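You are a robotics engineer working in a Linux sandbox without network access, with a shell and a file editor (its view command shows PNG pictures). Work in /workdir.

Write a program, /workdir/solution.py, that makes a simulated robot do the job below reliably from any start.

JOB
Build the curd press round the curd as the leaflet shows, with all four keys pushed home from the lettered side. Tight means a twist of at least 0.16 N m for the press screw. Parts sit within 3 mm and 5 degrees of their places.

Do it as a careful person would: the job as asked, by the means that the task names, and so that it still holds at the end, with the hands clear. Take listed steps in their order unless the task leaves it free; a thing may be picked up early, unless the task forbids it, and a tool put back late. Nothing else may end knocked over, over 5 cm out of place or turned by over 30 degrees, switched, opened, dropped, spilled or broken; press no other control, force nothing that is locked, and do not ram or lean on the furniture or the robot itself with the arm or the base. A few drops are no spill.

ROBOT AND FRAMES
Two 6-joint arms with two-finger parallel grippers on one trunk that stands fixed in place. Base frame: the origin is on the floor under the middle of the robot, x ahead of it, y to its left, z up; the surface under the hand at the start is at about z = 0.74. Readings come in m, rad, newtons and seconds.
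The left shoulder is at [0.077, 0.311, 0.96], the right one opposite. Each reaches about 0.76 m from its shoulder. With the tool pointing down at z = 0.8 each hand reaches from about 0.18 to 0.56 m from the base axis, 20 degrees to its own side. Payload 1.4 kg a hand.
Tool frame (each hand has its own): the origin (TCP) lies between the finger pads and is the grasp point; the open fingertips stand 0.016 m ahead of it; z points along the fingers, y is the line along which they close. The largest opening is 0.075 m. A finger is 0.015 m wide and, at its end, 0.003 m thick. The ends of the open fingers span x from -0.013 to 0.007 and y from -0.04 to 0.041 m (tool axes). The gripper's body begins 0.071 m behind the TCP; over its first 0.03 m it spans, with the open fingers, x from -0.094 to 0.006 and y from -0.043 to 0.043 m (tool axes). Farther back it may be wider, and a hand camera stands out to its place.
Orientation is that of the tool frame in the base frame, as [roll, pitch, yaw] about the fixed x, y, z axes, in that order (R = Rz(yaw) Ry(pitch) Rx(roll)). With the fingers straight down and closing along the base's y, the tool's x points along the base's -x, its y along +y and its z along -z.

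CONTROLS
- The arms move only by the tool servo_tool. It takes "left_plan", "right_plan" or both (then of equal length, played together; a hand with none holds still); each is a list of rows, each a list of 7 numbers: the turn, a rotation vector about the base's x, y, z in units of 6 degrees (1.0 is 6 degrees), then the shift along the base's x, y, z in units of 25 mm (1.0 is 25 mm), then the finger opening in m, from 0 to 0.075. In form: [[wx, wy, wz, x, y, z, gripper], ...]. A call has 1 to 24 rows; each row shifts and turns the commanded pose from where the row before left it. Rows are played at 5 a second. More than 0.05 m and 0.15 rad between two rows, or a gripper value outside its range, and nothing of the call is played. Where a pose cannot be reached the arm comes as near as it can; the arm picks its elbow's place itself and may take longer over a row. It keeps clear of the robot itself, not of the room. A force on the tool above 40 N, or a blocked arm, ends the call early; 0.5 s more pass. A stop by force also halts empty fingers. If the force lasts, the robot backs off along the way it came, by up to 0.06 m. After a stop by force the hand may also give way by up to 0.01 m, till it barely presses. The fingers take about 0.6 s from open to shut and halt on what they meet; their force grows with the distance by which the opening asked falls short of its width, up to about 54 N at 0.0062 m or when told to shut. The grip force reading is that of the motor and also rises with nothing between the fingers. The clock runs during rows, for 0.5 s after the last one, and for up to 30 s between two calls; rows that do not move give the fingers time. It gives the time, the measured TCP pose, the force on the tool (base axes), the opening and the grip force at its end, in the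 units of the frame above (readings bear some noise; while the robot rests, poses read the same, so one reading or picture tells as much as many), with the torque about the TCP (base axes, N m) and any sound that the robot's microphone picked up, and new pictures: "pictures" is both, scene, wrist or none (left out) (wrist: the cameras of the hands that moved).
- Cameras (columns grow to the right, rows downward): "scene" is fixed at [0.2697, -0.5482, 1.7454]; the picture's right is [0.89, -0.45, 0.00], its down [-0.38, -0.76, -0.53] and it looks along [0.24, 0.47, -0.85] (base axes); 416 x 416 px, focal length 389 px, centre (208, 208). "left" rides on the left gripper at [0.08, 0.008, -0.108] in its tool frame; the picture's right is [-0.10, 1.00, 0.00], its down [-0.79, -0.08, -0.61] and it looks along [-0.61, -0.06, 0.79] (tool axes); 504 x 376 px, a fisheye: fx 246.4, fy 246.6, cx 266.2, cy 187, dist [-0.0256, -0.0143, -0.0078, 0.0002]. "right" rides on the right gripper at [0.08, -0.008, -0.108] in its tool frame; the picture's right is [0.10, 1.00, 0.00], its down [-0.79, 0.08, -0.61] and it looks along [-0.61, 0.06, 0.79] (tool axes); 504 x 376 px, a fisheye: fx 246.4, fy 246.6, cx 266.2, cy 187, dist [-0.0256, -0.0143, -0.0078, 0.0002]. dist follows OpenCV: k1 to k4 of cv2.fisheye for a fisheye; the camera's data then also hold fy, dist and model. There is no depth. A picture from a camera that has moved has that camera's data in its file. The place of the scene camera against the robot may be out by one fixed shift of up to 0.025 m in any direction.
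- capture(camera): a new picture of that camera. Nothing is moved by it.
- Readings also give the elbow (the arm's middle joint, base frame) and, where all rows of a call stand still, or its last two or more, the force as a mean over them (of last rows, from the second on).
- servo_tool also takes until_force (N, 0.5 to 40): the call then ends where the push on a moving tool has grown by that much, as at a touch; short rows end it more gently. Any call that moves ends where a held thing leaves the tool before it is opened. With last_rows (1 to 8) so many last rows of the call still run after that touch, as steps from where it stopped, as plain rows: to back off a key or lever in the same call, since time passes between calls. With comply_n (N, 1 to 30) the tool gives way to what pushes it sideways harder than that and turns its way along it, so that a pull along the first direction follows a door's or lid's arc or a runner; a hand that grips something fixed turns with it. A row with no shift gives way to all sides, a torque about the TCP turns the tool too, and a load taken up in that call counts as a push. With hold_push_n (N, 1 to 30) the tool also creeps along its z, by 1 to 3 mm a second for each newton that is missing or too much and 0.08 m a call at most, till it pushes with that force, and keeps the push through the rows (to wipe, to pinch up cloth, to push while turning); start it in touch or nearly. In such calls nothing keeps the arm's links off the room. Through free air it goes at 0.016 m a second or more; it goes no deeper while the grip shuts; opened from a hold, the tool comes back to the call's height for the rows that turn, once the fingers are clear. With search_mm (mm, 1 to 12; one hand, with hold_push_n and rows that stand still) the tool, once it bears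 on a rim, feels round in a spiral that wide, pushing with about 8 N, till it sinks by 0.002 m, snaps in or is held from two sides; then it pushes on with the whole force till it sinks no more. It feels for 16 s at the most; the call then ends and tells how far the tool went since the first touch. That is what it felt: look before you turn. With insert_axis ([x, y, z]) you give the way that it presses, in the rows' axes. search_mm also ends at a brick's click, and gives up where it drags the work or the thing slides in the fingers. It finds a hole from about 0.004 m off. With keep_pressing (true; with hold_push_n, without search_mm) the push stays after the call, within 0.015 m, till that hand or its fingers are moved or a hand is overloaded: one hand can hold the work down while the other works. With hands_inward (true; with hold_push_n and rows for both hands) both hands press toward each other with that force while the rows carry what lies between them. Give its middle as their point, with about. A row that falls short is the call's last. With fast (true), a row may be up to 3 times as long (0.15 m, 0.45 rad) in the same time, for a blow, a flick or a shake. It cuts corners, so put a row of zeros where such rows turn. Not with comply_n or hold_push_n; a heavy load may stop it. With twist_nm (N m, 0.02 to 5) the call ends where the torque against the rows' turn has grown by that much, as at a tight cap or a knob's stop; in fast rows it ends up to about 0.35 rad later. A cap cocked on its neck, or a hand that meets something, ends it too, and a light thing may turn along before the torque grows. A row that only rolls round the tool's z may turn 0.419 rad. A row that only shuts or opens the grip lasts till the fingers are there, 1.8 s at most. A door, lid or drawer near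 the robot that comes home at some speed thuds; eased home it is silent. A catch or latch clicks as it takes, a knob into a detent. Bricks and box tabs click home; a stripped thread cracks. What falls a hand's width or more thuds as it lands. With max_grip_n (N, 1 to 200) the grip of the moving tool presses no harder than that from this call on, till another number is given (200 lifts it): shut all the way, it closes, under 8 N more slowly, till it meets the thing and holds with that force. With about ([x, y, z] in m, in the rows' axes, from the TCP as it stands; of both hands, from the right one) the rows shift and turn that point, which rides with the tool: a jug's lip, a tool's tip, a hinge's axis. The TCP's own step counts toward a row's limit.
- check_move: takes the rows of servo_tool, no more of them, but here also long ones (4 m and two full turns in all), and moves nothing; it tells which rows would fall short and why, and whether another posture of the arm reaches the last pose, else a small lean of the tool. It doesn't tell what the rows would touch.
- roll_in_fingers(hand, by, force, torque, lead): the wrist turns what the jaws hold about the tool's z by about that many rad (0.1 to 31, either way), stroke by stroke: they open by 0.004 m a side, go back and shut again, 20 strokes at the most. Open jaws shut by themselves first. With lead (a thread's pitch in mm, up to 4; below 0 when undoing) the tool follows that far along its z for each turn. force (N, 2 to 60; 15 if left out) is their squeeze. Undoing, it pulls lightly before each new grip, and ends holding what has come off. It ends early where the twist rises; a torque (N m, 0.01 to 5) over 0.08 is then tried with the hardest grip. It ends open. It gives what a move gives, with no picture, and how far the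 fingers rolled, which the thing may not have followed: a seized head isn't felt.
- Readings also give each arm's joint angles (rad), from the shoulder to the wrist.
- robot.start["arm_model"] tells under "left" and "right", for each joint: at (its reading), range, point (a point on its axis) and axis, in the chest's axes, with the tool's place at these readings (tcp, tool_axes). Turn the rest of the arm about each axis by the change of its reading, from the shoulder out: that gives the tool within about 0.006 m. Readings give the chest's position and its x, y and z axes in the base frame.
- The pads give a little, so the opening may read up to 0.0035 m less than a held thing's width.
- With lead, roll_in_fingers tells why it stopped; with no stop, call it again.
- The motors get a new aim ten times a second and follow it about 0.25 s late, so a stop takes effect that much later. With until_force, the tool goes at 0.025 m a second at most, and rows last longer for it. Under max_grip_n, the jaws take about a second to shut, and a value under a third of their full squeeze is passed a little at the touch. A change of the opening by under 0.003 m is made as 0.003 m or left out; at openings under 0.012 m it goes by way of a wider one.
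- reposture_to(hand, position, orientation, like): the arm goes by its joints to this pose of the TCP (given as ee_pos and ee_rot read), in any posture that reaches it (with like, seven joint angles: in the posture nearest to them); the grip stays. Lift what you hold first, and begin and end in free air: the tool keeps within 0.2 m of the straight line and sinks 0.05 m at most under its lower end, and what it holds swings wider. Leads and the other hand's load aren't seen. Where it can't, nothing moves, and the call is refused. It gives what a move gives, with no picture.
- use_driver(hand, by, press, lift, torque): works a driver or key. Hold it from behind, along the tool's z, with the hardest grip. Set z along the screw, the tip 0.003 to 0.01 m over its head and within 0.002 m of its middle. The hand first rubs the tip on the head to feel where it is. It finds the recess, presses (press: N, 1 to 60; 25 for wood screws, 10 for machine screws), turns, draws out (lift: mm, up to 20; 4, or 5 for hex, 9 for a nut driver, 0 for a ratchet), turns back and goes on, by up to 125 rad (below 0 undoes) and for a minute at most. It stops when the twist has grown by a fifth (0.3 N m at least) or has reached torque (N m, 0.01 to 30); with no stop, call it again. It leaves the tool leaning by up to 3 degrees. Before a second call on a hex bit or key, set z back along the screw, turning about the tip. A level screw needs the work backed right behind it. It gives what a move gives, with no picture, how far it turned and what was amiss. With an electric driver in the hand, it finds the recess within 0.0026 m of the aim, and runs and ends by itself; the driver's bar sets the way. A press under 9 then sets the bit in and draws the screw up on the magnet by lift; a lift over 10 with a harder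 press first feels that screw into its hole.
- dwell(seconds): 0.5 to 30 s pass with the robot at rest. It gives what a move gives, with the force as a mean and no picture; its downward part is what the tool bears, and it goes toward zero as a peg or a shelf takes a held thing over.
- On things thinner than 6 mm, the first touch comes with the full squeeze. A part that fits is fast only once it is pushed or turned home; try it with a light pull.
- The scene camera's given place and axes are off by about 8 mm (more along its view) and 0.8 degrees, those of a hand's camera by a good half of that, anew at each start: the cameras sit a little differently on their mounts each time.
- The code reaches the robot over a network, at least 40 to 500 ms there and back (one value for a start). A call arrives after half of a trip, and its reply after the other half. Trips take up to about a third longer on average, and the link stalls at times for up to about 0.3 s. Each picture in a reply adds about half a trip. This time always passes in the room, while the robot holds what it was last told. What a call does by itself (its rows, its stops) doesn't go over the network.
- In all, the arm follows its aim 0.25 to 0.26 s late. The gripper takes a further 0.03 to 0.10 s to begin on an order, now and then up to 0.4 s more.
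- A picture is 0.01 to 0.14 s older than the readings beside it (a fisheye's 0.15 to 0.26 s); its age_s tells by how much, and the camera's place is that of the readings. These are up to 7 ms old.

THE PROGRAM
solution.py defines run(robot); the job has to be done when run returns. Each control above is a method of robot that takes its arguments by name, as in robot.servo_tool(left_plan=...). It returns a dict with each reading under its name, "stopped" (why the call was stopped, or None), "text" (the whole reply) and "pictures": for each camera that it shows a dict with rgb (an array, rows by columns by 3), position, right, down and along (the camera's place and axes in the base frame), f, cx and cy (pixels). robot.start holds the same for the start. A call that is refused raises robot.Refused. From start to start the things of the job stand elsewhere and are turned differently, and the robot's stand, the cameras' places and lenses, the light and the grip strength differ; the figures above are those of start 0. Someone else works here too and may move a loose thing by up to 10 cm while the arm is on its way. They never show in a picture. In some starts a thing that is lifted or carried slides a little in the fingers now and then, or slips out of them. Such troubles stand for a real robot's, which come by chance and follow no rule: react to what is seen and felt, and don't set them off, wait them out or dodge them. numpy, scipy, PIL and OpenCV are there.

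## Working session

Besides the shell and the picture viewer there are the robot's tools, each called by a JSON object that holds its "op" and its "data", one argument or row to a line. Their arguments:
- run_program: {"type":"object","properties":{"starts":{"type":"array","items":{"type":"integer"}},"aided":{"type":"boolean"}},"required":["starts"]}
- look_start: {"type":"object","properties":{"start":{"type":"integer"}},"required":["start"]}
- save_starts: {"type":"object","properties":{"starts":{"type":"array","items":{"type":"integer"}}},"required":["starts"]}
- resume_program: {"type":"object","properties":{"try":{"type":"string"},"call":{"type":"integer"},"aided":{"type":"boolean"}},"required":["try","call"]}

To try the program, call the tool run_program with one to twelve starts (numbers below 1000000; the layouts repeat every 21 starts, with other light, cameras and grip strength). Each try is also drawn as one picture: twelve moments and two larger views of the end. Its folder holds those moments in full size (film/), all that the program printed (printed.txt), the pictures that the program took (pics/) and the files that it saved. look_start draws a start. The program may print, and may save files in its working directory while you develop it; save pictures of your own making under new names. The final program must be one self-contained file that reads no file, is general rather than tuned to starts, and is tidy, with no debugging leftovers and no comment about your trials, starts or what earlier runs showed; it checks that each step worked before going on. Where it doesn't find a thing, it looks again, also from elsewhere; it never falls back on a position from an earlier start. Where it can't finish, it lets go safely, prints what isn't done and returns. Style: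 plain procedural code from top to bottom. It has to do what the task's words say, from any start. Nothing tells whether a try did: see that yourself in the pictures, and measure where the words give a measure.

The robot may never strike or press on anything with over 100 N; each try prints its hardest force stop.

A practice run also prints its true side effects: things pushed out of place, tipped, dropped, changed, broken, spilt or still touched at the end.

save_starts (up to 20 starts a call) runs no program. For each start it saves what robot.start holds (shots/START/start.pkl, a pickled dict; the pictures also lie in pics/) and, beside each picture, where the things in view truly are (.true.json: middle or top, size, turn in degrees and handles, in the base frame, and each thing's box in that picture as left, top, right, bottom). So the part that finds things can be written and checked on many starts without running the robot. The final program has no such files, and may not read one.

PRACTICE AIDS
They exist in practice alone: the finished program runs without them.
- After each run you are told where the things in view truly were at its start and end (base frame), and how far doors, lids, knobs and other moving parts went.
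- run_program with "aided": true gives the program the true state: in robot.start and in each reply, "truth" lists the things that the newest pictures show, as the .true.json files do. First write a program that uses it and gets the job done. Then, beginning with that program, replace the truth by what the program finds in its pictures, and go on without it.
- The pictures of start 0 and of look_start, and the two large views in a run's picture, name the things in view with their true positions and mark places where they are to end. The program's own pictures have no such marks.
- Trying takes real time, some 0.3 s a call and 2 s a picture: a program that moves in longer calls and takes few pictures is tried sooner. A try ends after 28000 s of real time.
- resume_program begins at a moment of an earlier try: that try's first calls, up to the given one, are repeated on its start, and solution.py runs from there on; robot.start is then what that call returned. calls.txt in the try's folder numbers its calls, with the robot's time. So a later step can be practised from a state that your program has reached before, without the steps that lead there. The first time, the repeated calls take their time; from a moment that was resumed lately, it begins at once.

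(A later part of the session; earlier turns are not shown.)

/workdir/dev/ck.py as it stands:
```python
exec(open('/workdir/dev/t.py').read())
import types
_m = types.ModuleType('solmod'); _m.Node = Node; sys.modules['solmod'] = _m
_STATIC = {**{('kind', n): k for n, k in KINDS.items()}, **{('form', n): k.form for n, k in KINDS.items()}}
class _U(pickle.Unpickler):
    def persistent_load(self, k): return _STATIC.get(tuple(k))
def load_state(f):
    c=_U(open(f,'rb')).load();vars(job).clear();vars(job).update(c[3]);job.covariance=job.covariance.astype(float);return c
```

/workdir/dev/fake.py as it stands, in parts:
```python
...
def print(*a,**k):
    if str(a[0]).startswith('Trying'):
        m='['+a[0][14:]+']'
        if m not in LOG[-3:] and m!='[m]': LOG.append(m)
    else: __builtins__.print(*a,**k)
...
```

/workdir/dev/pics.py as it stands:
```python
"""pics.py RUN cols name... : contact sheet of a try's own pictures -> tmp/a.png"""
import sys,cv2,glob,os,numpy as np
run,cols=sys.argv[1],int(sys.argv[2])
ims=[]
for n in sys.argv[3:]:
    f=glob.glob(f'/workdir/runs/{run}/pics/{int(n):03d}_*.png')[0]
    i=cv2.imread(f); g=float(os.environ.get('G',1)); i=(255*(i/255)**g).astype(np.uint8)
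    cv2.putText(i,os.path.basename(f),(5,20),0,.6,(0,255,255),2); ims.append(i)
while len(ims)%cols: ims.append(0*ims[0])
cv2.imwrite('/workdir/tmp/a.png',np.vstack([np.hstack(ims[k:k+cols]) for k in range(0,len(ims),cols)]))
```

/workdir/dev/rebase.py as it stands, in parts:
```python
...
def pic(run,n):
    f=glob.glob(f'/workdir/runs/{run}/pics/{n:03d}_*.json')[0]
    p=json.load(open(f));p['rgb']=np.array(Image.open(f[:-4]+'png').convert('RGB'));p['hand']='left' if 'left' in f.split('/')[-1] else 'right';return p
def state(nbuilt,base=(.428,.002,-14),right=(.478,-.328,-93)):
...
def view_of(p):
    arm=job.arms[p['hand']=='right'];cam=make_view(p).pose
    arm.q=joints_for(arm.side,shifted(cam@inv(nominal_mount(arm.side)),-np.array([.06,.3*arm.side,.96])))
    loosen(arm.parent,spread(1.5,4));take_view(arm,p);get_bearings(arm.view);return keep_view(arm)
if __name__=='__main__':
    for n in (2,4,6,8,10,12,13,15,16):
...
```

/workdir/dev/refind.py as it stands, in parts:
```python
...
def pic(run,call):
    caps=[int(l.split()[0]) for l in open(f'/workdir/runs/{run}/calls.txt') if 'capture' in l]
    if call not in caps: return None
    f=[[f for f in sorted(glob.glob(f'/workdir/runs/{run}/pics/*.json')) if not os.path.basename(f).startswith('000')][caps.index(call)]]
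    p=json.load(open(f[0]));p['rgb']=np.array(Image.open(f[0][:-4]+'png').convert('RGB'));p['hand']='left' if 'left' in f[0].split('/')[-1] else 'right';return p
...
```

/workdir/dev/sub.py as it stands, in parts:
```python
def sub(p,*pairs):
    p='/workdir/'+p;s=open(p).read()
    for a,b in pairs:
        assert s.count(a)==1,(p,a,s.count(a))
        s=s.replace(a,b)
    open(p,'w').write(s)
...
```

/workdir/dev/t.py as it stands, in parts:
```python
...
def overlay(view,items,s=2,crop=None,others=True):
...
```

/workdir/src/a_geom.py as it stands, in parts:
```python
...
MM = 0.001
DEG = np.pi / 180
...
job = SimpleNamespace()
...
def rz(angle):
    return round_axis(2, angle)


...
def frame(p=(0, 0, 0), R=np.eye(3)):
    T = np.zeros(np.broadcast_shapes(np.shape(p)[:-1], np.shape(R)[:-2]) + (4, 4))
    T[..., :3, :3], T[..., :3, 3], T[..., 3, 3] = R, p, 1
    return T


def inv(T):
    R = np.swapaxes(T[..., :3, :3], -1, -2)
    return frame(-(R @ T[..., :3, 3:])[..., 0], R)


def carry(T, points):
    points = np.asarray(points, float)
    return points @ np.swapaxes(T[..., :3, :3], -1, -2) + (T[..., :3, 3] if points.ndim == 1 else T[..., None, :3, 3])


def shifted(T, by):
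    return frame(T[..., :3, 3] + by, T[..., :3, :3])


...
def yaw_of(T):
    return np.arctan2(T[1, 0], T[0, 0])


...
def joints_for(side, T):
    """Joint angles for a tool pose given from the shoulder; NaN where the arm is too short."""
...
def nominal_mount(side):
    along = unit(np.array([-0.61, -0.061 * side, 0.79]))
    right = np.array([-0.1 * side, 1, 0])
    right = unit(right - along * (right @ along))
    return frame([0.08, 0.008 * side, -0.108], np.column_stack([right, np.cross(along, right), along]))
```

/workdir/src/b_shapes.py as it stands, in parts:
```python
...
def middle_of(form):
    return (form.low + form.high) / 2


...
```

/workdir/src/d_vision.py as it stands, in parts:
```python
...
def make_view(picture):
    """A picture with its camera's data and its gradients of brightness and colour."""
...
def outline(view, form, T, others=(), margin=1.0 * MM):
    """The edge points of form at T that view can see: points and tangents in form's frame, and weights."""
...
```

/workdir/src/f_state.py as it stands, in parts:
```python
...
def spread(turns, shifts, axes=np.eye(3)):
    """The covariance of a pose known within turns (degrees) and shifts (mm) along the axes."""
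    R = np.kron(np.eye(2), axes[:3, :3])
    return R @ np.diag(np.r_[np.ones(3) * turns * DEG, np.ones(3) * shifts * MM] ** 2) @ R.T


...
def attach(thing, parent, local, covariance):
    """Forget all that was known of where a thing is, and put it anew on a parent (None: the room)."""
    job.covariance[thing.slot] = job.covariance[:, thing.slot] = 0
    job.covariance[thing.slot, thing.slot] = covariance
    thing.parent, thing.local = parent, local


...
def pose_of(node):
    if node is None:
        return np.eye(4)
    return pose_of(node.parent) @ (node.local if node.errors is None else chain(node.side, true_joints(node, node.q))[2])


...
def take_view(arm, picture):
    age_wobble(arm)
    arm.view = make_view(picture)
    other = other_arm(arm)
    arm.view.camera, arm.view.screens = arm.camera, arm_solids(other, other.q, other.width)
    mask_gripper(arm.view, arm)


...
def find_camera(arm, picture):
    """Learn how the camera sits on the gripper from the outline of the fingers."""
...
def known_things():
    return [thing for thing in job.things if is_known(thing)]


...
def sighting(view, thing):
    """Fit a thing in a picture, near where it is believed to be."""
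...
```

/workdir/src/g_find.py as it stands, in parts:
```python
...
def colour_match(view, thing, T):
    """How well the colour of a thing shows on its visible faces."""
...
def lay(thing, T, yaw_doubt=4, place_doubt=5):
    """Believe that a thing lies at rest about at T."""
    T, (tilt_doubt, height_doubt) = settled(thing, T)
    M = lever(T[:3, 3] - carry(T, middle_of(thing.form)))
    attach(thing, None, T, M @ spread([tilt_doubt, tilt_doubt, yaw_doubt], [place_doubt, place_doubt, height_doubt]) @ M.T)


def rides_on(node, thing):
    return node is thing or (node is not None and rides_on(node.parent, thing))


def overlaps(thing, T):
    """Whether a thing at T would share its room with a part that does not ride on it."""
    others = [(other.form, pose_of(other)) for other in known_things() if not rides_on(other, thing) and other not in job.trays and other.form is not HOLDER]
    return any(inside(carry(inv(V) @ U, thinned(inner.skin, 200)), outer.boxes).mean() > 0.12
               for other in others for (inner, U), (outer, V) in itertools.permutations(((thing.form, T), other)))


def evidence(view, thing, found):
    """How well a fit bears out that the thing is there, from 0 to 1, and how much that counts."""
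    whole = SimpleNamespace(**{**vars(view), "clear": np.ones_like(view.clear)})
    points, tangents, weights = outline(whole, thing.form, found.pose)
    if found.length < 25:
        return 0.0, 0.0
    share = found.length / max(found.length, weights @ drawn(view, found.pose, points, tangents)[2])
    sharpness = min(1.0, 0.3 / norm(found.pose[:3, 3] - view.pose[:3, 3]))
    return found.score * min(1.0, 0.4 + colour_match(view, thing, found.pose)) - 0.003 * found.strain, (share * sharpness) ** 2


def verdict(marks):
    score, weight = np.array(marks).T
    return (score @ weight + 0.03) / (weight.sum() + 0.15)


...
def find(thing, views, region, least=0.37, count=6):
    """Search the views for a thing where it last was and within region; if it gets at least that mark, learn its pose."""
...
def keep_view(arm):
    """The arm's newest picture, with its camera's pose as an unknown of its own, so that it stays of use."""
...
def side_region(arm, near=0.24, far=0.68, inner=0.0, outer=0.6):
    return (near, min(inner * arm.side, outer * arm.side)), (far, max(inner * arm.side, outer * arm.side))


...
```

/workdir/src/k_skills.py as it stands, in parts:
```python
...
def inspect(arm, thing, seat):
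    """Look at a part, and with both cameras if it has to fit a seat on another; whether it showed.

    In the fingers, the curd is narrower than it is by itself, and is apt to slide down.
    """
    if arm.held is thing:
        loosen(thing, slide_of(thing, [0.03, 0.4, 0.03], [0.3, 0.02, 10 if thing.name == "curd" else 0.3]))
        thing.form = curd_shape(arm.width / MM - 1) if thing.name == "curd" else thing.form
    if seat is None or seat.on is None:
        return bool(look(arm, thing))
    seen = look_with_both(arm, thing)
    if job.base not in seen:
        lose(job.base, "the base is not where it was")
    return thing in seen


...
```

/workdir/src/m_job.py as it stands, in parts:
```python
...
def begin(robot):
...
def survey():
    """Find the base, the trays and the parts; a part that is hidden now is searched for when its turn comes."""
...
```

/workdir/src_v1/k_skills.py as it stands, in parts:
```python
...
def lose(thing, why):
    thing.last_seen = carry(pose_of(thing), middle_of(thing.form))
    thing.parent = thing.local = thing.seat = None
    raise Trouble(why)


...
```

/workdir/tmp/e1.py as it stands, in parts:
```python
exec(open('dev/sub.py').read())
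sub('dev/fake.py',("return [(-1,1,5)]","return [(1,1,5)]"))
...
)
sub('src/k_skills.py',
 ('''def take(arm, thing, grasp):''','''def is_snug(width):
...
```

View /workdir/tmp/a.png

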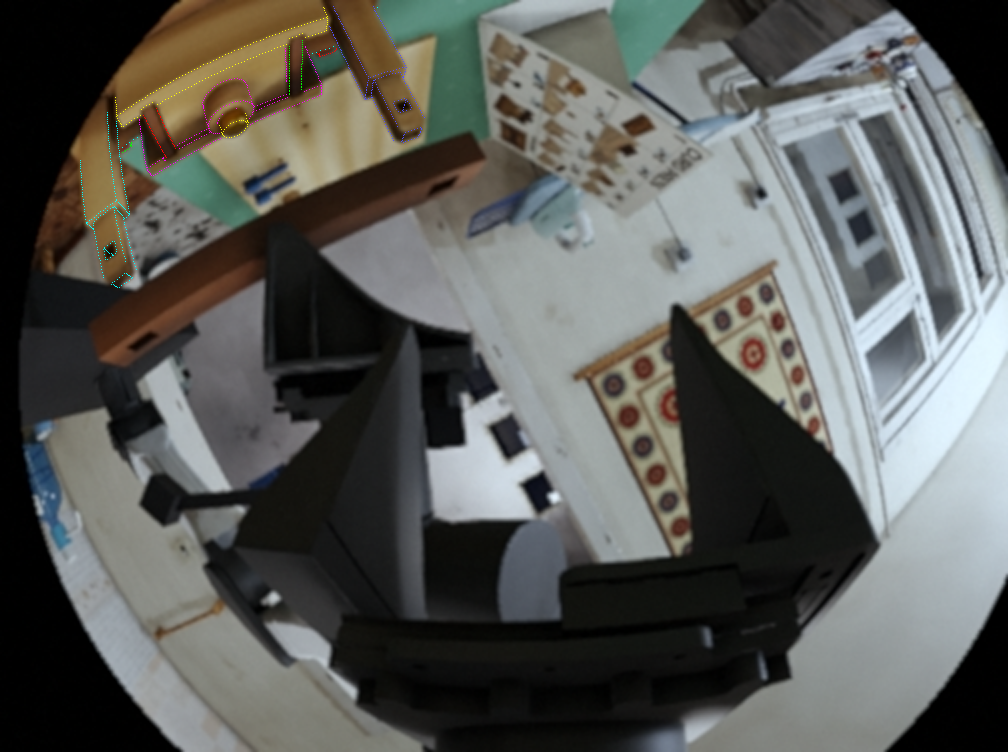

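```bash
cd /workdir && grep -n "def outline" -A22 src/d_vision.py; grep -n "def laden" -A14 src/*.py; cat > /tmp/t2.py <<'EOF'
__name__='x';exec(open('/workdir/dev/rebase.py').read())
def setup(**k):
    state(12,**k)
    for t in job.things:
        if t in job.trays or not rides_on(t,job.base): t.local=None
ims=[]
for n in (589,591,593,595,597,607,609,611,614,616):
    setup();v=view_of(pic('033_start94',n));f=sighting(v,job.base)
    print(n,round(f.score,2),round(f.length),round(f.strain),round(colour_match(v,job.base,f.pose),2),np.round(evidence(v,job.base,f),2))
    ims.append(overlay(v,[(t.form,pose_of(t)) for t in known_things()],s=1))
cv2.imwrite('/workdir/tmp/a.png',np.vstack([np.hstack(ims[k:k+3]) for k in (0,3)])[...,::-1])
EOF
python3 /tmp/t2.py
```

```text
100:def outline(view, form, T, others=(), margin=1.0 * MM):
101-    """The edge points of form at T that view can see: points and tangents in form's frame, and weights."""
102-    eye = carry(inv(T), view.pose[:3, 3])
103-    pieces = [(form.points, form.tangents, form.weights, form.bevels)]
104-    for x, y, radius, bottom, top in form.tubes:
105-        bearing = np.arctan2(eye[1] - y, eye[0] - x)
106-        spread = np.arccos(min(1.0, radius / np.hypot(eye[0] - x, eye[1] - y)))
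107-        n = max(2, round((top - bottom) / (2 * MM)))
108-        for a in (bearing - spread, bearing + spread):
109-            flank = [[x + radius * np.cos(a), y + radius * np.sin(a), bottom + (top - bottom) * (i + 0.5) / n] for i in range(n)]
110-            pieces.append((flank, [Z * (top - bottom) / n] * n, np.ones(n), np.zeros((n, 3))))
111-    points, tangents, weights, bevels = map(np.concatenate, zip(*pieces))
112-    seen = np.flatnonzero(is_clear(view, pixels(view, carry(inv(view.pose) @ T, points))))
113-    seen = seen[~hidden_by(form.boxes, eye, points[seen], -0.1 * MM)]
114-    for other, place in others:
115-        into = inv(place) @ T
116-        bounds = np.array([[other.low, other.high]])
117-        near = seen[hidden_by(bounds, carry(into, eye), carry(into, points[seen]), margin)]
118-        if len(near):
119-            seen = np.setdiff1d(seen, near[hidden_by(other.boxes, carry(into, eye), carry(into, points[near]), margin)])
120-    edges = points[seen], tangents[seen], weights[seen]
121-    return rounded(eye, *edges, bevels[seen]) if bevels.any() else edges
122-
src/b_shapes.py:92:def laden(form, loads):
src/b_shapes.py-93-    """A shape together with others that stand square on it."""
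src/b_shapes.py-94-    parts = [(form, np.eye(4))] + loads
src/b_shapes.py-95-    return SimpleNamespace(**{
src/b_shapes.py-96-        **vars(form), "points": np.vstack([carry(T, part.points) for part, T in parts]),
src/b_shapes.py-97-        "tangents": np.vstack([part.tangents @ T[:3, :3].T for part, T in parts]), "weights": np.concatenate([part.weights for part, _ in parts]),
src/b_shapes.py-98-        "bevels": np.vstack([part.bevels @ T[:3, :3].T for part, T in parts]), "boxes": np.sort(np.concatenate([carry(T, part.boxes) for part, T in parts]), 1)})
src/b_shapes.py-99-
src/b_shapes.py-100-
src/b_shapes.py-101-def skin_of(boxes, step):
src/b_shapes.py-102-    """Points spread over the outer faces of boxes."""
src/b_shapes.py-103-    points = []
src/b_shapes.py-104-    for (low, high), axis, end in itertools.product(boxes, range(3), range(2)):
src/b_shapes.py-105-        ticks = [a + (b - a) * (np.arange(n) + 0.5) / n for a, b, n in zip(low, high, np.ceil((high - low) / step).astype(int))]
src/b_shapes.py-106-        ticks[axis] = [high[axis] + 0.05 * MM if end else low[axis] - 0.05 * MM]
589 0.89 434 3 0.49 [0.78 0.06]
591 0.82 604 3 0.47 [0.7 0.1]
593 0.87 197 1 0.51 [0.78 0.03]
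595 0.88 467 3 0.47 [0.75 0.06]
597 0.87 352 1 0.5 [0.78 0.04]
607 0.92 371 2 0.37 [0.7  0.05]
609 0.72 619 4 0.41 [0.57 0.11]
611 0.83 101 2 0.5 [0.74 0.01]
614 0.88 506 3 0.54 [0.82 0.08]
616 0.89 447 2 0.51 [0.8  0.06]
```

View /workdir/tmp/a.png

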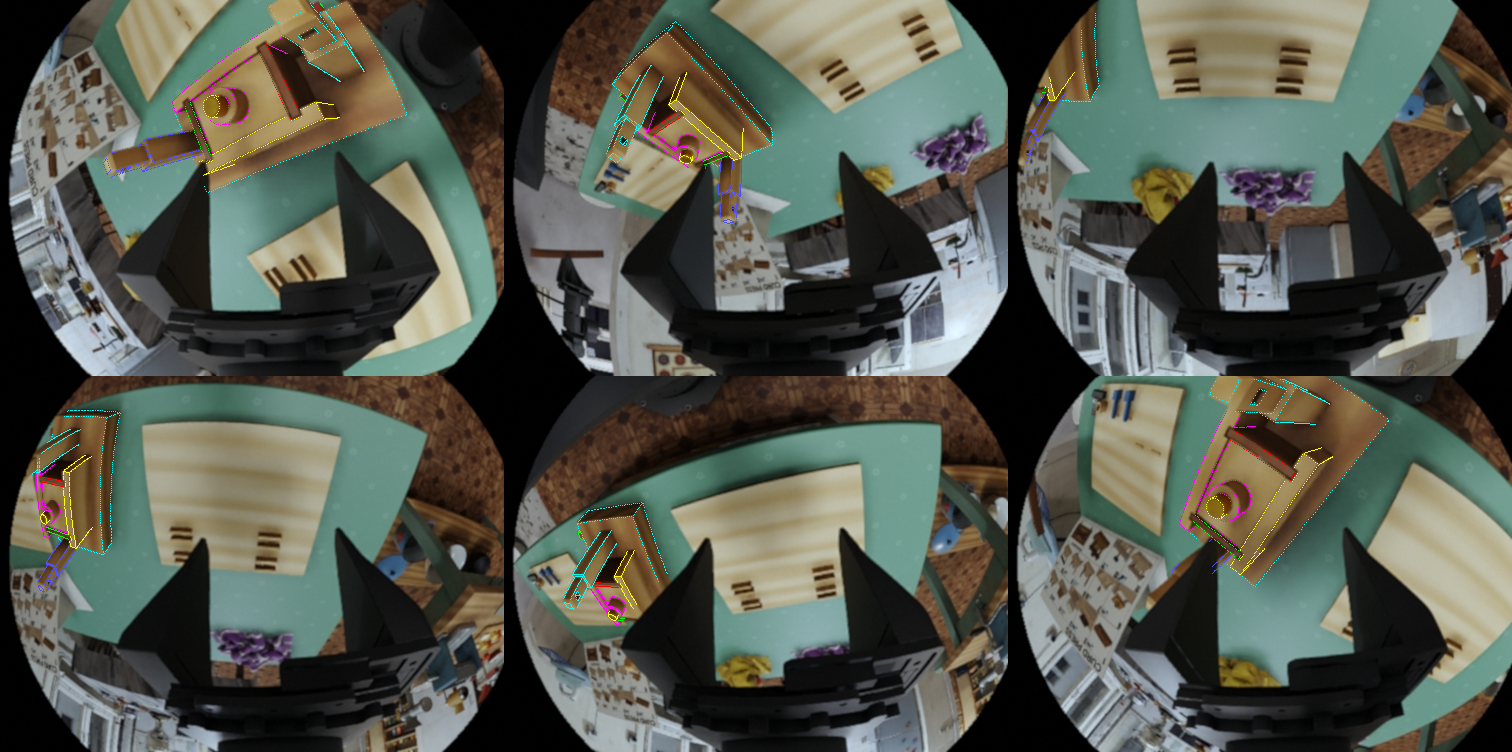

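```bash
cd /workdir && cat > /tmp/e2.py <<'EOF'
exec(open('dev/sub.py').read())
sub('src/g_find.py',
('''    points, tangents, weights = outline(whole, thing.form, found.pose)
''','''    riders = [(other.form, pose_of(other)) for other in known_things() if rides_on(other.parent, thing)]
    points, tangents, weights = outline(whole, thing.form, found.pose, riders)
'''))
sub('src/k_skills.py',
('''    if job.base not in seen:
        lose(job.base, "the base is not where it was")
    return thing in seen
''','''    if job.base not in seen and len(set(seen) & set(job.built)) < 4:
        lose(job.base, "the base is not where it was")
    return thing in seen
'''))
EOF
python3 /tmp/e2.py && cat > /tmp/t3.py <<'EOF'
__name__='x';exec(open('/workdir/dev/rebase.py').read())
def setup(**k):
    state(12,**k)
    for t in job.things:
        if t in job.trays or not rides_on(t,job.base): t.local=None
for d,turn in (((0,0,0),0),((.01,.01,0),4),((.04,-.05,0),12),((-.02,.08,0),-20)):
  for ns in ((589,),(589,591),(589,591,593),(607,),(607,609),(607,609,611,614,616)):
    setup();V=[view_of(pic('033_start94',n)) for n in ns];t0=time.time();job.base.lost=True
    job.base.local=shifted(job.base.local@frame(R=rz(turn*DEG)),d)
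    for v in V: attach(v.camera,None,v.camera.local,spread(.6,3))
    ok=find(job.base,V,side_region(job.arms[0],inner=-.15),.55)
    print(d,ns,ok,round(job.base.mark,2),(job.base.local[:3,3]/MM).round(),round(yaw_of(job.base.local)/DEG),f'{time.time()-t0:.0f}s',flush=True)
EOF
python3 /tmp/t3.py; grep -n "lose(job.base\|base.lost" src/*.py
```

```text
src/j_move.py:272:    if not job.base.lost and job.base not in seen:
src/j_move.py:275:            lose(job.base, "the base is not where it was")
src/k_skills.py:116:        lose(job.base, "the base is not where it was")
src/k_skills.py:366:    lose(job.base, f"the {thing.name} did not go in")
src/k_skills.py:426:    if job.base.lost and thing.parent in job.arms:
src/l_screw.py:95:    if job.base.lost:
src/m_job.py:61:    if base.lost:Traceback (most recent call last):
  File "/tmp/t3.py", line 8, in <module>
    setup();V=[view_of(pic('033_start94',n)) for n in ns];t0=time.time();job.base.lost=True
               ~~~~~~~^^^^^^^^^^^^^^^^^^^^^^
  File "<string>", line 18, in view_of
  File "/workdir/src/f_state.py", line 202, in get_bearings
    found = locate(view, scene, T, np.linalg.inv(before), reach=min(30, 6 + 3 * doubt))
  File "/workdir/src/d_vision.py", line 229, in locate
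    fits = [fit(view, form, start, known, others, blurs, T) for start in slides(view, form, T, reach, others)]
            ~~~^^^^^^^^^^^^^^^^^^^^^^^^^^^^^^^^^^^^^^^^^^^^
  File "/workdir/src/d_vision.py", line 200, in fit
    T = nudged(T, move)
  File "/workdir/src/a_geom.py", line 93, in nudged
    return frame(T[..., :3, 3] + six[..., 3:], turn(six[..., :3]) @ T[..., :3, :3])
                                               ~~~~^^^^^^^^^^^^^^
TypeError: 'int' object is not callable
```

```bash
cd /workdir && sed -i 's/for d,turn in/for d,tn in/; s/rz(turn\*DEG)/rz(tn*DEG)/' /tmp/t3.py && python3 /tmp/t3.py
```

```text
(0, 0, 0) (589,) True 0.71 [427.   3. 785.] -14 0s
(0, 0, 0) (589, 591) True 0.74 [428.   4. 785.] 166 1s
(0, 0, 0) (589, 591, 593) True 0.75 [428.   4. 785.] 166 1s
(0, 0, 0) (607,) True 0.64 [427.   3. 785.] -14 0s
(0, 0, 0) (607, 609) True 0.64 [428.   3. 785.] 166 1s
(0, 0, 0) (607, 609, 611, 614, 616) True 0.7 [428.   3. 785.] 166 2s
(0.01, 0.01, 0) (589,) True 0.65 [427.   3. 785.] 166 0s
(0.01, 0.01, 0) (589, 591) True 0.74 [428.   4. 785.] 166 1s
(0.01, 0.01, 0) (589, 591, 593) True 0.75 [428.   4. 785.] 166 1s
(0.01, 0.01, 0) (607,) False 0.42 [438.  12. 785.] -10 0s
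(0.01, 0.01, 0) (607, 609) True 0.64 [428.   3. 785.] 166 1s
(0.01, 0.01, 0) (607, 609, 611, 614, 616) True 0.7 [428.   3. 785.] 166 2s
(0.04, -0.05, 0) (589,) True 0.65 [427.   3. 785.] 166 0s
(0.04, -0.05, 0) (589, 591) True 0.74 [428.   4. 785.] 166 1s
(0.04, -0.05, 0) (589, 591, 593) True 0.75 [428.   4. 785.] 166 1s
(0.04, -0.05, 0) (607,) False 0.34 [468. -48. 785.] -2 0s
(0.04, -0.05, 0) (607, 609) True 0.64 [428.   3. 785.] 166 1s
(0.04, -0.05, 0) (607, 609, 611, 614, 616) True 0.7 [428.   3. 785.] 166 2s
(-0.02, 0.08, 0) (589,) True 0.65 [427.   3. 785.] 166 0s
(-0.02, 0.08, 0) (589, 591) True 0.74 [428.   4. 785.] 166 1s
(-0.02, 0.08, 0) (589, 591, 593) True 0.75 [428.   4. 785.] 166 1s
(-0.02, 0.08, 0) (607,) False 0.34 [408.  82. 785.] -34 0s
(-0.02, 0.08, 0) (607, 609) True 0.64 [428.   3. 785.] 166 1s
(-0.02, 0.08, 0) (607, 609, 611, 614, 616) True 0.7 [428.   3. 785.] 166 2s
```

```bash
cd /workdir && ls runs/033_start94/pics/*.png | sed 's/.*\///;s/.png//' | sed -n '10,75p' | tr '\n' ' '; echo; ls runs/033_start92/pics/*.png | sed 's/.*\///;s/.png//' | sed -n '10,85p' | tr '\n' ' '; sed -n 40,80p src/c_parts.py
```

```text
017_left 020_right 023_right 025_right 028_right 035_right 038_right 046_right 050_left 052_right 055_left 057_left 060_left 062_left 065_left 067_right 070_right 072_right 075_right 077_left 080_left 087_left 091_left 092_right 094_left 095_right 102_left 103_right 106_left 107_right 110_left 113_left 116_left 118_left 120_left 123_left 125_right 127_right 130_right 132_right 134_left 138_left 140_left 143_left 145_left 147_left 150_right 152_right 154_right 156_right 159_left 162_left 164_left 166_left 169_left 171_left 177_left 180_left 181_right 183_left 184_right 191_left 192_right 194_left 196_left 203_left 
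016_left 019_right 022_left 026_left 028_left 037_left 039_left 047_left 051_right 054_left 056_left 062_left 068_left 069_right 072_left 073_right 079_left 080_right 084_left 085_right 088_left 090_left 093_left 096_left 099_left 101_left 103_left 106_left 108_right 111_right 113_right 115_right 118_left 120_left 127_left 130_left 132_left 134_left 137_left 139_right 141_right 144_right 146_right 148_left 151_left 155_left 159_left 160_right 162_left 163_right 170_left 171_right 173_left 175_left 182_left 186_left 187_right 190_left 191_right 197_left 198_right 202_left 203_right 205_left 207_left 214_left 217_left 218_right 220_left 221_right 228_left 229_right 232_left 233_right 235_left 238_left FLAT = np.eye(3)
ON_SIDE = rx(90 * DEG)
ON_END = ry(90 * DEG)
ALONG_X = rz(-90 * DEG)


def kind(form, colour, *rests):
    """rests: the ways a part may lie, each as its orientation and, if it is sought so, the heights of its outlines in mm and its period in degrees."""
    return SimpleNamespace(form=form, colour=colour, rests=rests)


KINDS = {
    "left tray": kind(TRAYS["left"], "pale", (rz(-30 * DEG), [5], 60)),
    "right tray": kind(TRAYS["right"], "pale", (rz(-30 * DEG), [5], 60)),
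    "base": kind(BASE, "oak", (FLAT, [40], 180)),
    "beam": kind(BEAM, "walnut", (FLAT, [21], 180)),
    "long key": kind(LONG_KEY, "red", (FLAT, [11], 360)),
    "short key": kind(SHORT_KEY, "blue", (FLAT, [11], 360)),
    "curd": kind(CURD, "white", (FLAT, [39], 180)),
    "plate": kind(PLATE, "walnut", (FLAT, [7.9], 180)),
    "side board": kind(SIDE_BOARD, "oak", (FLAT, [73], 360), (ON_SIDE, [13], 180), (ON_SIDE.T, [13], 180), (ON_END, [], 0), (ON_END.T, [], 0)),
    "end board": kind(END_BOARD, "walnut", (FLAT, [61], 180), (ON_END, [9], 180)),
    "upright": kind(UPRIGHT, "oak", (ON_SIDE @ rz(90 * DEG), [21], 360), (ON_SIDE, [21], 360)),
    "follower": kind(FOLLOWER, "oak", (FLAT, [9, 30], 180)),
    "holder": kind(HOLDER, "oak", (FLAT, [19], 1)),
    "screw": kind(SCREW, "black", (ON_SIDE, [11], 360), (FLAT, [62], 180)),
    "pad": kind(PAD, "brass", (FLAT, [18], 1), (ON_SIDE, [9], 180))}

# The racks and rests of the trays: what each is made for, where (mm) and how turned.
RACKS = {
    "left": [(name, (x, y, 0), R) for name, y, R in (("side board", 65, ALONG_X), ("end board", -90.5, FLAT)) for x in (56.3, 111.3)],
    "right": [("long key", (-108, y, 8), ALONG_X) for y in (114.6, 64.6)] + [("short key", (-108, y, 8), ALONG_X) for y in (14.6, -35.4)]
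    + [("upright", (x, 124.4, 13), ON_SIDE @ rz(90 * DEG)) for x in (0, 52)] + [("holder", (-87.4, -98.8, 0), FLAT)]}
```

```bash
cd /workdir && G=.9 python3 dev/pics.py 033_start94 4 7 12 110 113 116 118 134 138 140 159 166 169 && cp tmp/a.png tmp/b.png && G=.9 python3 dev/pics.py 033_start92 4 6 88 90 93 96 99 101 118 120 127 130 148 2>&1 | tail -1; ls runs/033_start92/pics/*.png | sed 's/.*\///;s/.png//' | sed -n '1,10p' | tr '\n' ' '
```

```text
IndexError: list index out of range
000_left 000_right 000_scene 002_left 004_right 007_left 009_right 011_left 014_right 016_left 
```

View /workdir/tmp/b.png

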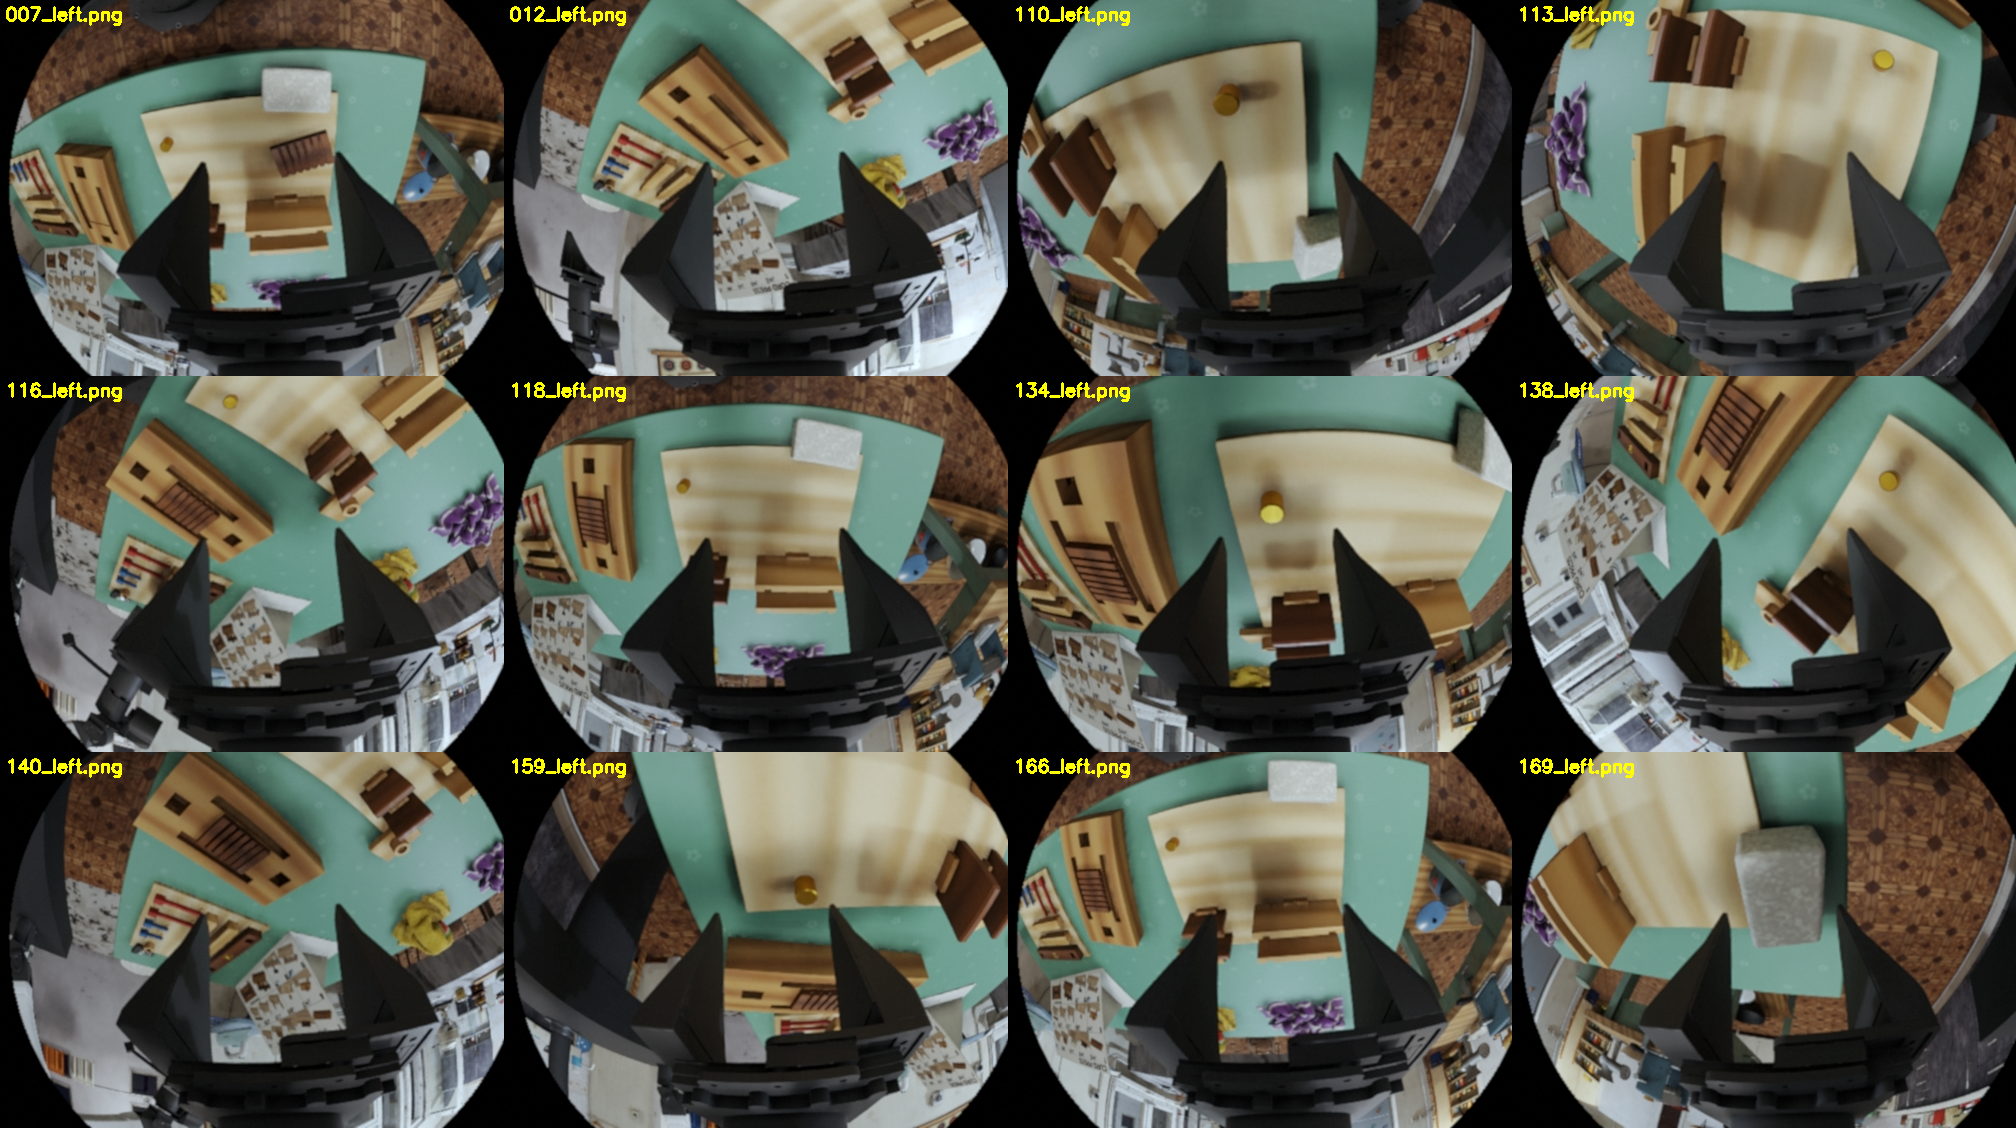

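```bash
cd /workdir && ls shots | head -3; cat > dev/resurvey.py <<'EOF'
# replay the survey from a run's pictures: resurvey.py RUN...
__n=__name__;__name__='x';exec(open('/workdir/dev/rebase.py').read());__name__=__n
if os.environ.get('PATCH'): exec(open(os.environ['PATCH']).read())
def place_arm(p):
    arm=job.arms[p['hand']=='right'];cam=make_view(p).pose
    arm.q=joints_for(arm.side,shifted(cam@inv(nominal_mount(arm.side)),-np.array([.06,.3*arm.side,.96])));return arm
def replay(run):
    start=pk(sorted(glob.glob('/workdir/shots/*/start.pkl'))[0]);vars(job).clear();begin(SimpleNamespace(start=start))
    ns=[int(os.path.basename(f)[:3]) for f in sorted(glob.glob(f'/workdir/runs/{run}/pics/*.json'))][3:11]
    for a in job.arms: a.views=[None]*4
    for n,k in zip(ns,(1,1,3,3,0,2,2,0)):
        p=pic(run,n);arm=place_arm(p)
        if k==1: find_camera(arm,p)
        take_view(arm,p);arm.views[k]=keep_view(arm)
def overlook(): return True
def show(): return ' '.join(f"{t.name[:4]}{t.mark:.2f}"+('!' if t.lost else str((carry(pose_of(t),middle_of(t.form))[:2]/MM).round().astype(int))) for t in job.things if 'mark' in vars(t) and t not in job.trays)
if __name__=='__main__':
    for run in sys.argv[1:]:
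        replay(run);survey();print(run,show(),flush=True)
EOF
python3 dev/resurvey.py 033_start94 033_start92
```

```text
0
1
10
033_start94 base0.68[500 -42] curd0.47[368 203] plat0.32! foll0.39[646 145] pad0.00! beam0.78[ 586 -337] scre0.65[ 373 -456]
033_start92 base0.66[450 -27] curd0.44[324 198] plat0.50[415 370] foll0.33! pad0.73[369 199] beam0.76[ 559 -339] scre0.62[ 340 -486]
```

```bash
cd /workdir && diff keep/src_a/g_find.py src/g_find.py | head -150; cat > /tmp/t4.py <<'EOF'
__name__='x';exec(open('/workdir/dev/resurvey.py').read())
_bm=best_match;ims=[]
def best_match(thing,options,views,count,best):
    if thing.name==WHAT:
        for m,T,view in sorted(options,key=lambda o:-o[0])[:14]:
            lay(thing,T);f=sighting(view,thing);e=evidence(view,thing,f);c=colour_match(view,thing,f.pose)
            lay(thing,f.pose,1.5,1.5);M=[evidence(o,thing,sighting(o,thing)) for o in views if o is not view]
            print(round(m,1),(carry(T,middle_of(thing.form))/MM).round(),round(yaw_of(T)/DEG),[v is view for v in views].index(True),'ov',overlaps(thing,thing.local),'sc',round(f.score,2),round(f.length),round(f.strain),'col',round(c,2),np.round([e]+M,2).tolist(),round(verdict([e]+M),2))
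    return _bm(thing,options,views,count,best)
WHAT=sys.argv[1]
for run in sys.argv[2:]:
    replay(run);survey();print(run,show())
EOF
python3 /tmp/t4.py curd 033_start94 033_start92
```

```text
121,122c121,122
< def ground(points):
<     """The height of the table or tray under points."""
---
> def ground(points, racks=()):
>     """The height of the table, of a tray or of one of the racks under points."""
124,126c124,127
<     for tray in job.trays:
<         if tray.local is not None:
<             height[(np.abs(carry(inv(tray.local), points))[:, :2] <= tray.form.high[:2]).all(1)] = TRAY
---
>     for form, T in [(tray.kind.form, tray.local) for tray in job.trays if tray.local is not None] + list(racks):
>         local = carry(inv(T), points)[:, :2]
>         for low, high in form.boxes:
>             height[((local >= low[:2]) & (local <= high[:2])).all(1)] = TRAY + high[2]
137c138,140
<     for _ in range(3):
---
>     racks = cleats() if "board" in thing.name and abs(T[2, 2]) < 0.7 else ()
>     T = pad_at_rest(T) if form is PAD else T
>     for _ in range(0 if form is PAD else 3):
139c142
<         need = ground(points) - points[:, 2]
---
>         need = ground(points, racks) - points[:, 2]
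148c151
<     heights = ground(np.vstack([carry(T, body) + 3 * MM * way for way in (X, -X, Y, -Y)]))
---
>     heights = ground(np.vstack([carry(T, body) + 3 * MM * way for way in (X, -X, Y, -Y)]), racks)
153c156
<     """The pad is alike at both ends and all round: its top is taken to be up, or toward the robot if it lies."""
---
>     """The pad is alike at both ends and all round: its top is taken to be up, or toward the robot if it lies. It is too stubby to lean on an edge."""
156c159
<     return frame([*middle[:2], ground(middle[None])[0] + 9.3 * MM], R) @ frame(-middle_of(PAD))
---
>     return frame([*middle[:2], ground(middle + 4.5 * MM * np.array([X, -X, Y, -Y])).max() + 9.3 * MM], R) @ frame(-middle_of(PAD))
161c164
<     T, (tilt_doubt, height_doubt) = settled(thing, pad_at_rest(T) if thing.form is PAD else T)
---
>     T, (tilt_doubt, height_doubt) = settled(thing, T)
165a169,172
> def rides_on(node, thing):
>     return node is thing or (node is not None and rides_on(node.parent, thing))
> 
> 
167,170c174,177
<     """Whether a thing at T would share its room with another part."""
<     points = carry(T, thinned(thing.form.skin, 200))
<     return any(inside(carry(inv(pose_of(other)), points), other.form.boxes).mean() > 0.12
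<                for other in known_things() if other is not thing and other not in job.trays and other.form is not HOLDER)
---
>     """Whether a thing at T would share its room with a part that does not ride on it."""
>     others = [(other.form, pose_of(other)) for other in known_things() if not rides_on(other, thing) and other not in job.trays and other.form is not HOLDER]
>     return any(inside(carry(inv(V) @ U, thinned(inner.skin, 200)), outer.boxes).mean() > 0.12
>                for other in others for (inner, U), (outer, V) in itertools.permutations(((thing.form, T), other)))
176c183,184
<     points, tangents, weights = outline(whole, thing.form, found.pose)
---
>     riders = [(other.form, pose_of(other)) for other in known_things() if rides_on(other.parent, thing)]
>     points, tangents, weights = outline(whole, thing.form, found.pose, riders)
189,198c197,199
< def find(thing, views, region, least=0.37, count=6):
<     """Search the views for a thing where it last was and within region; if it gets at least that mark, learn its pose."""
<     options = [] if thing.local is None else [(np.inf, pose_of(thing), views[0])]
<     parent, local, thing.local = thing.parent, thing.local, None
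<     for view in views:
<         view.pose = pose_of(view.camera)
<         view.taken = accounted_for(view)
<         for rest in thing.kind.rests:
<             options += [(merit, T, view) for merit, T in guesses(view, thing.kind, *rest, region, count)]
<     best, tried = (0.0, None), []
---
> def best_match(thing, options, views, count, best):
>     """Try so many of the options, each a merit, a pose and its view; the mark and the pose of what then is the best match."""
>     tried = []
200c201
<         if len(tried) >= 2 * count or any(norm(gap(T, U)[3:]) < 4 * MM and norm(gap(T, U)[:3]) < 6 * DEG for U in tried):
---
>         if len(tried) >= count or any(norm(gap(T, U)[3:]) < 4 * MM and norm(gap(T, U)[:3]) < 6 * DEG for U in tried):
203c204
<         if overlaps(thing, thing.local):
---
>         if overlaps(thing, thing.local) or overhang(carry(T, middle_of(thing.form)[None])) > -15 * MM:
213a215,228
>     return best
> 
> 
> def find(thing, views, region, least=0.37, count=6):
>     """Search the views for a thing where it last was and within region; if it gets at least that mark, learn its pose."""
>     ways = [] if thing.local is None else [[(0, pose_of(thing), views[0])]]
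>     parent, local, thing.local, best = thing.parent, thing.local, None, (0.0, None)
>     for view in views:
>         view.pose = pose_of(view.camera)
>         view.taken = accounted_for(view)
>     for R, levels, period in thing.kind.rests:
>         ways.append([(merit, T, view) for view in views if levels for merit, T in guesses(view, thing.kind, R, levels, period, region, count)])
>     for options in ways:
>         best = best_match(thing, options, views, 2 * count, best)
220a236
>     tell_way_round(thing, views)
248c264
<                                lost=True, confirmed=False, side=side, detours=0, misses=[], stopovers=[]))
---
>                                lost=True, confirmed=False, side=side, detours=0, balks=0, misses=[], stopovers=[]))
289,291c305,313
< def keyhole_signs(view, base):
<     """For each keyhole that a picture could show: its side of the base, how much it shows there (-1 to 1), and how much that counts."""
<     view.pose, T, signs = pose_of(view.camera), pose_of(base), []
---
> # Where the keyholes of a part are if it lies as believed (1) or the other way round (-1): on which face, where (mm), and which way the face runs on.
> KEYHOLES = {
>     "base": [(-side, side * Y, (100 * end, 65 * side, -18.7), X) for end in BOTH for side in BOTH],
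>     "upright": [(sign, s * face, s * face * half + z * Z, Z) for sign, face in ((1, Y), (-1, X)) for s in BOTH for half, z in ((13, 13), (9, 159.5))]}
> 
> 
> def keyhole_signs(view, thing):
>     """For each keyhole that a picture could show: its sign, how much it shows there (-1 to 1), and how much that counts."""
>     view.pose, T, signs = pose_of(view.camera), pose_of(thing), [(0, 0, 0)]
293,295c315,317
<     for end, side in itertools.product(BOTH, BOTH):
<         hole = np.array([100 * end, 65 * side, -18.7]) * MM
<         patch = hole + np.array([[[x + dx, 0, dz] for dx in (-2, 0, 2) for dz in (-2, 0, 2)] for x in (0, -11, 11)]) * MM
---
>     for sign, face, place, along in KEYHOLES[thing.name]:
>         hole = np.array(place) * MM
>         patch = hole + np.array([[(x + a) * along + b * np.cross(face, along) for a in (-2, 0, 2) for b in (-2, 0, 2)] for x in (0, -10, 10)]) * MM
297,298c319,320
<         size = 9 * MM * side * unit(eye - hole)[1] / norm(eye - hole) * view.focal[0]
<         hidden = any(hidden_by(form.boxes, carry(inv(U), view.pose[:3, 3]), carry(inv(U) @ T, hole[None]), 4 * MM)[0] for form, U in in_the_way(base, view))
---
>         size = 9 * MM * unit(eye - hole) @ face / norm(eye - hole) * view.focal[0]
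>         hidden = any(hidden_by(form.boxes, carry(inv(U), view.pose[:3, 3]), carry(inv(U) @ T, hole[None]), 4 * MM)[0] for form, U in in_the_way(thing, view))
301c323
<             signs.append((side, np.clip((0.85 - light[0] / light[1:].min()) / 0.15, -1, 1), size - 2))
---
>             signs.append((sign, np.clip((0.85 - light[0] / light[1:].min()) / 0.15, -1, 1), size - 2))
302a325,344
> 
> 
> GROOVES = shape([block(1, 1, 37, 38)], lines=[((s * x, 7, 14), (s * x, 7, 60)) for s in BOTH for x in (44.6, 55.4)], skip=[block(2, 2, 36, 39)])
> 
> 
> def groove_signs(view, board):
>     """Like keyhole_signs, for the edges of the grooves on the face of a side board that a picture shows."""
>     view.pose, T = pose_of(view.camera), pose_of(board)
>     facing = unit(carry(inv(T), view.pose[:3, 3]) - middle_of(board.form))[1]
>     score, length = match(view, GROOVES, T @ frame(R=rz(np.pi * (facing < 0))), in_the_way(board, view))
>     return [(np.sign(facing), min(score / 0.2 - 1, 1), length * max(abs(facing) - 0.15, 0) / 3)]
> 
28.8 [370. 190. 789.] 0 3 ov False sc 0.38 191 3 col 0.76 [[0.37, 0.62], [-0.0, 0.5], [0.49, 0.5], [0.0, 0.0]] 0.28
28.4 [356. 204. 789.] 88 3 ov False sc 0.42 196 6 col 0.79 [[0.4, 0.65], [0.0, 0.0], [0.54, 0.47], [0.0, 0.0]] 0.43
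28.2 [360. 204. 789.] 88 1 ov False sc 0.55 167 5 col 0.79 [[0.53, 0.47], [0.0, 0.0], [0.0, 0.0], [0.49, 0.47]] 0.47
27.0 [375. 190. 789.] 0 1 ov False sc 0.5 195 5 col 0.7 [[0.49, 0.5], [0.0, 0.53], [0.0, 0.0], [0.41, 0.5]] 0.28
22.7 [434. 190. 789.] 0 3 ov False sc 0.71 65 0 col 0.78 [[0.71, 0.08], [0.08, 0.59], [0.48, 0.21], [0.49, 0.49]] 0.31
22.6 [356. 282. 789.] 88 3 ov False sc 0.18 176 11 col 0.73 [[0.15, 0.4], [0.0, 0.0], [0.34, 0.74], [0.0, 0.0]] 0.26
22.6 [360. 282. 789.] 88 1 ov False sc 0.36 212 6 col 0.81 [[0.34, 0.74], [0.0, 0.0], [0.0, 0.0], [0.23, 0.51]] 0.29
22.5 [360. 240. 789.] 88 1 ov False sc 0.51 244 8 col 0.66 [[0.49, 0.65], [0.0, 0.0], [0.0, 0.0], [0.22, 0.68]] 0.33
22.4 [356. 243. 789.] 88 3 ov False sc 0.25 191 6 col 0.69 [[0.23, 0.62], [0.0, 0.0], [0.49, 0.66], [0.0, 0.0]] 0.35
22.3 [471. 191. 789.] 0 2 ov False sc 0.55 120 0 col 0.71 [[0.55, 0.43], [0.19, 0.64], [0.4, 0.23], [0.52, 0.04]] 0.34
22.1 [435. 187. 789.] 0 1 ov False sc 0.48 109 0 col 0.77 [[0.48, 0.21], [0.06, 0.56], [0.46, 0.49], [0.71, 0.08]] 0.3
22.0 [360. 264. 789.] 88 1 ov False sc 0.33 207 7 col 0.82 [[0.31, 0.72], [0.0, 0.0], [0.0, 0.0], [0.19, 0.58]] 0.25
21.6 [460. 191. 789.] 180 2 ov False sc 0.55 120 4 col 0.71 [[0.54, 0.43], [0.19, 0.66], [0.37, 0.26], [0.52, 0.04]] 0.33
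21.4 [395. 190. 789.] 180 3 ov False sc 0.47 101 7 col 0.85 [[0.45, 0.18], [0.05, 0.61], [0.25, 0.59], [0.35, 0.69]] 0.24
033_start94 base0.68[500 -42] curd0.47[368 203] plat0.32! foll0.39[646 145] pad0.00! beam0.78[ 586 -337] scre0.65[ 373 -456]
22.2 [404. 174. 789.] 4 0 ov False sc 0.61 107 12 col 0.62 [[0.58, 0.68], [0.06, 0.57], [0.18, 0.43], [0.13, 0.43]] 0.26
21.4 [467. 178. 789.] 4 0 ov True sc 0.72 77 0 col 0.47 [[0.62, 0.1], [0.22, 0.05], [0.14, 0.36], [0.1, 0.06]] 0.22
21.4 [297. 416. 789.] 103 1 ov False sc 0.67 254 2 col 0.25 [[0.43, 0.57], [0.0, 0.0], [0.0, 0.0], [0.43, 0.74]] 0.41
21.3 [317. 201. 789.] 95 3 ov False sc 0.56 229 4 col 0.49 [[0.48, 0.61], [0.0, 0.0], [0.45, 0.66], [0.0, 0.0]] 0.44
21.2 [296. 416. 789.] 103 3 ov False sc 0.74 252 7 col 0.21 [[0.43, 0.73], [0.0, 0.0], [0.51, 0.56], [0.0, 0.0]] 0.44
20.9 [325. 197. 789.] 92 1 ov False sc 0.56 247 1 col 0.41 [[0.45, 0.65], [0.0, 0.0], [0.0, 0.0], [0.45, 0.51]] 0.42
20.7 [413. 391. 789.] 4 1 ov False sc 0.56 163 5 col 0.25 [[0.35, 0.3], [0.0, 0.0], [0.31, 0.72], [0.28, 0.17]] 0.3
20.5 [425. 174. 789.] 4 0 ov False sc 0.62 122 2 col 0.59 [[0.61, 0.34], [0.29, 0.2], [0.25, 0.54], [0.17, 0.17]] 0.33
20.5 [457. 178. 789.] 4 0 ov True sc 0.71 79 0 col 0.5 [[0.64, 0.11], [0.24, 0.07], [0.35, 0.11], [0.12, 0.08]] 0.31
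20.3 [393. 174. 789.] 4 0 ov False sc 0.62 107 2 col 0.63 [[0.61, 0.68], [0.11, 0.21], [0.18, 0.43], [0.13, 0.42]] 0.32
20.1 [415. 174. 789.] 4 0 ov False sc 0.62 122 12 col 0.59 [[0.58, 0.35], [0.3, 0.2], [0.25, 0.54], [0.17, 0.17]] 0.32
20.0 [310. 331. 789.] 95 3 ov False sc 0.35 213 8 col 0.71 [[0.33, 0.79], [0.0, 0.0], [0.3, 0.54], [0.0, 0.0]] 0.3
20.0 [403. 377. 789.] 95 1 ov False sc 0.64 142 1 col 0.35 [[0.48, 0.35], [0.0, 0.0], [0.0, 0.0], [0.41, 0.26]] 0.4
19.9 [339. 183. 789.] 4 1 ov False sc 0.61 181 0 col 0.42 [[0.5, 0.4], [0.0, 0.43], [0.0, 0.0], [0.42, 0.39]] 0.29
033_start92 base0.66[450 -27] curd0.44[324 198] plat0.50[415 370] foll0.33! pad0.73[369 199] beam0.76[ 559 -339] scre0.62[ 340 -486]
```

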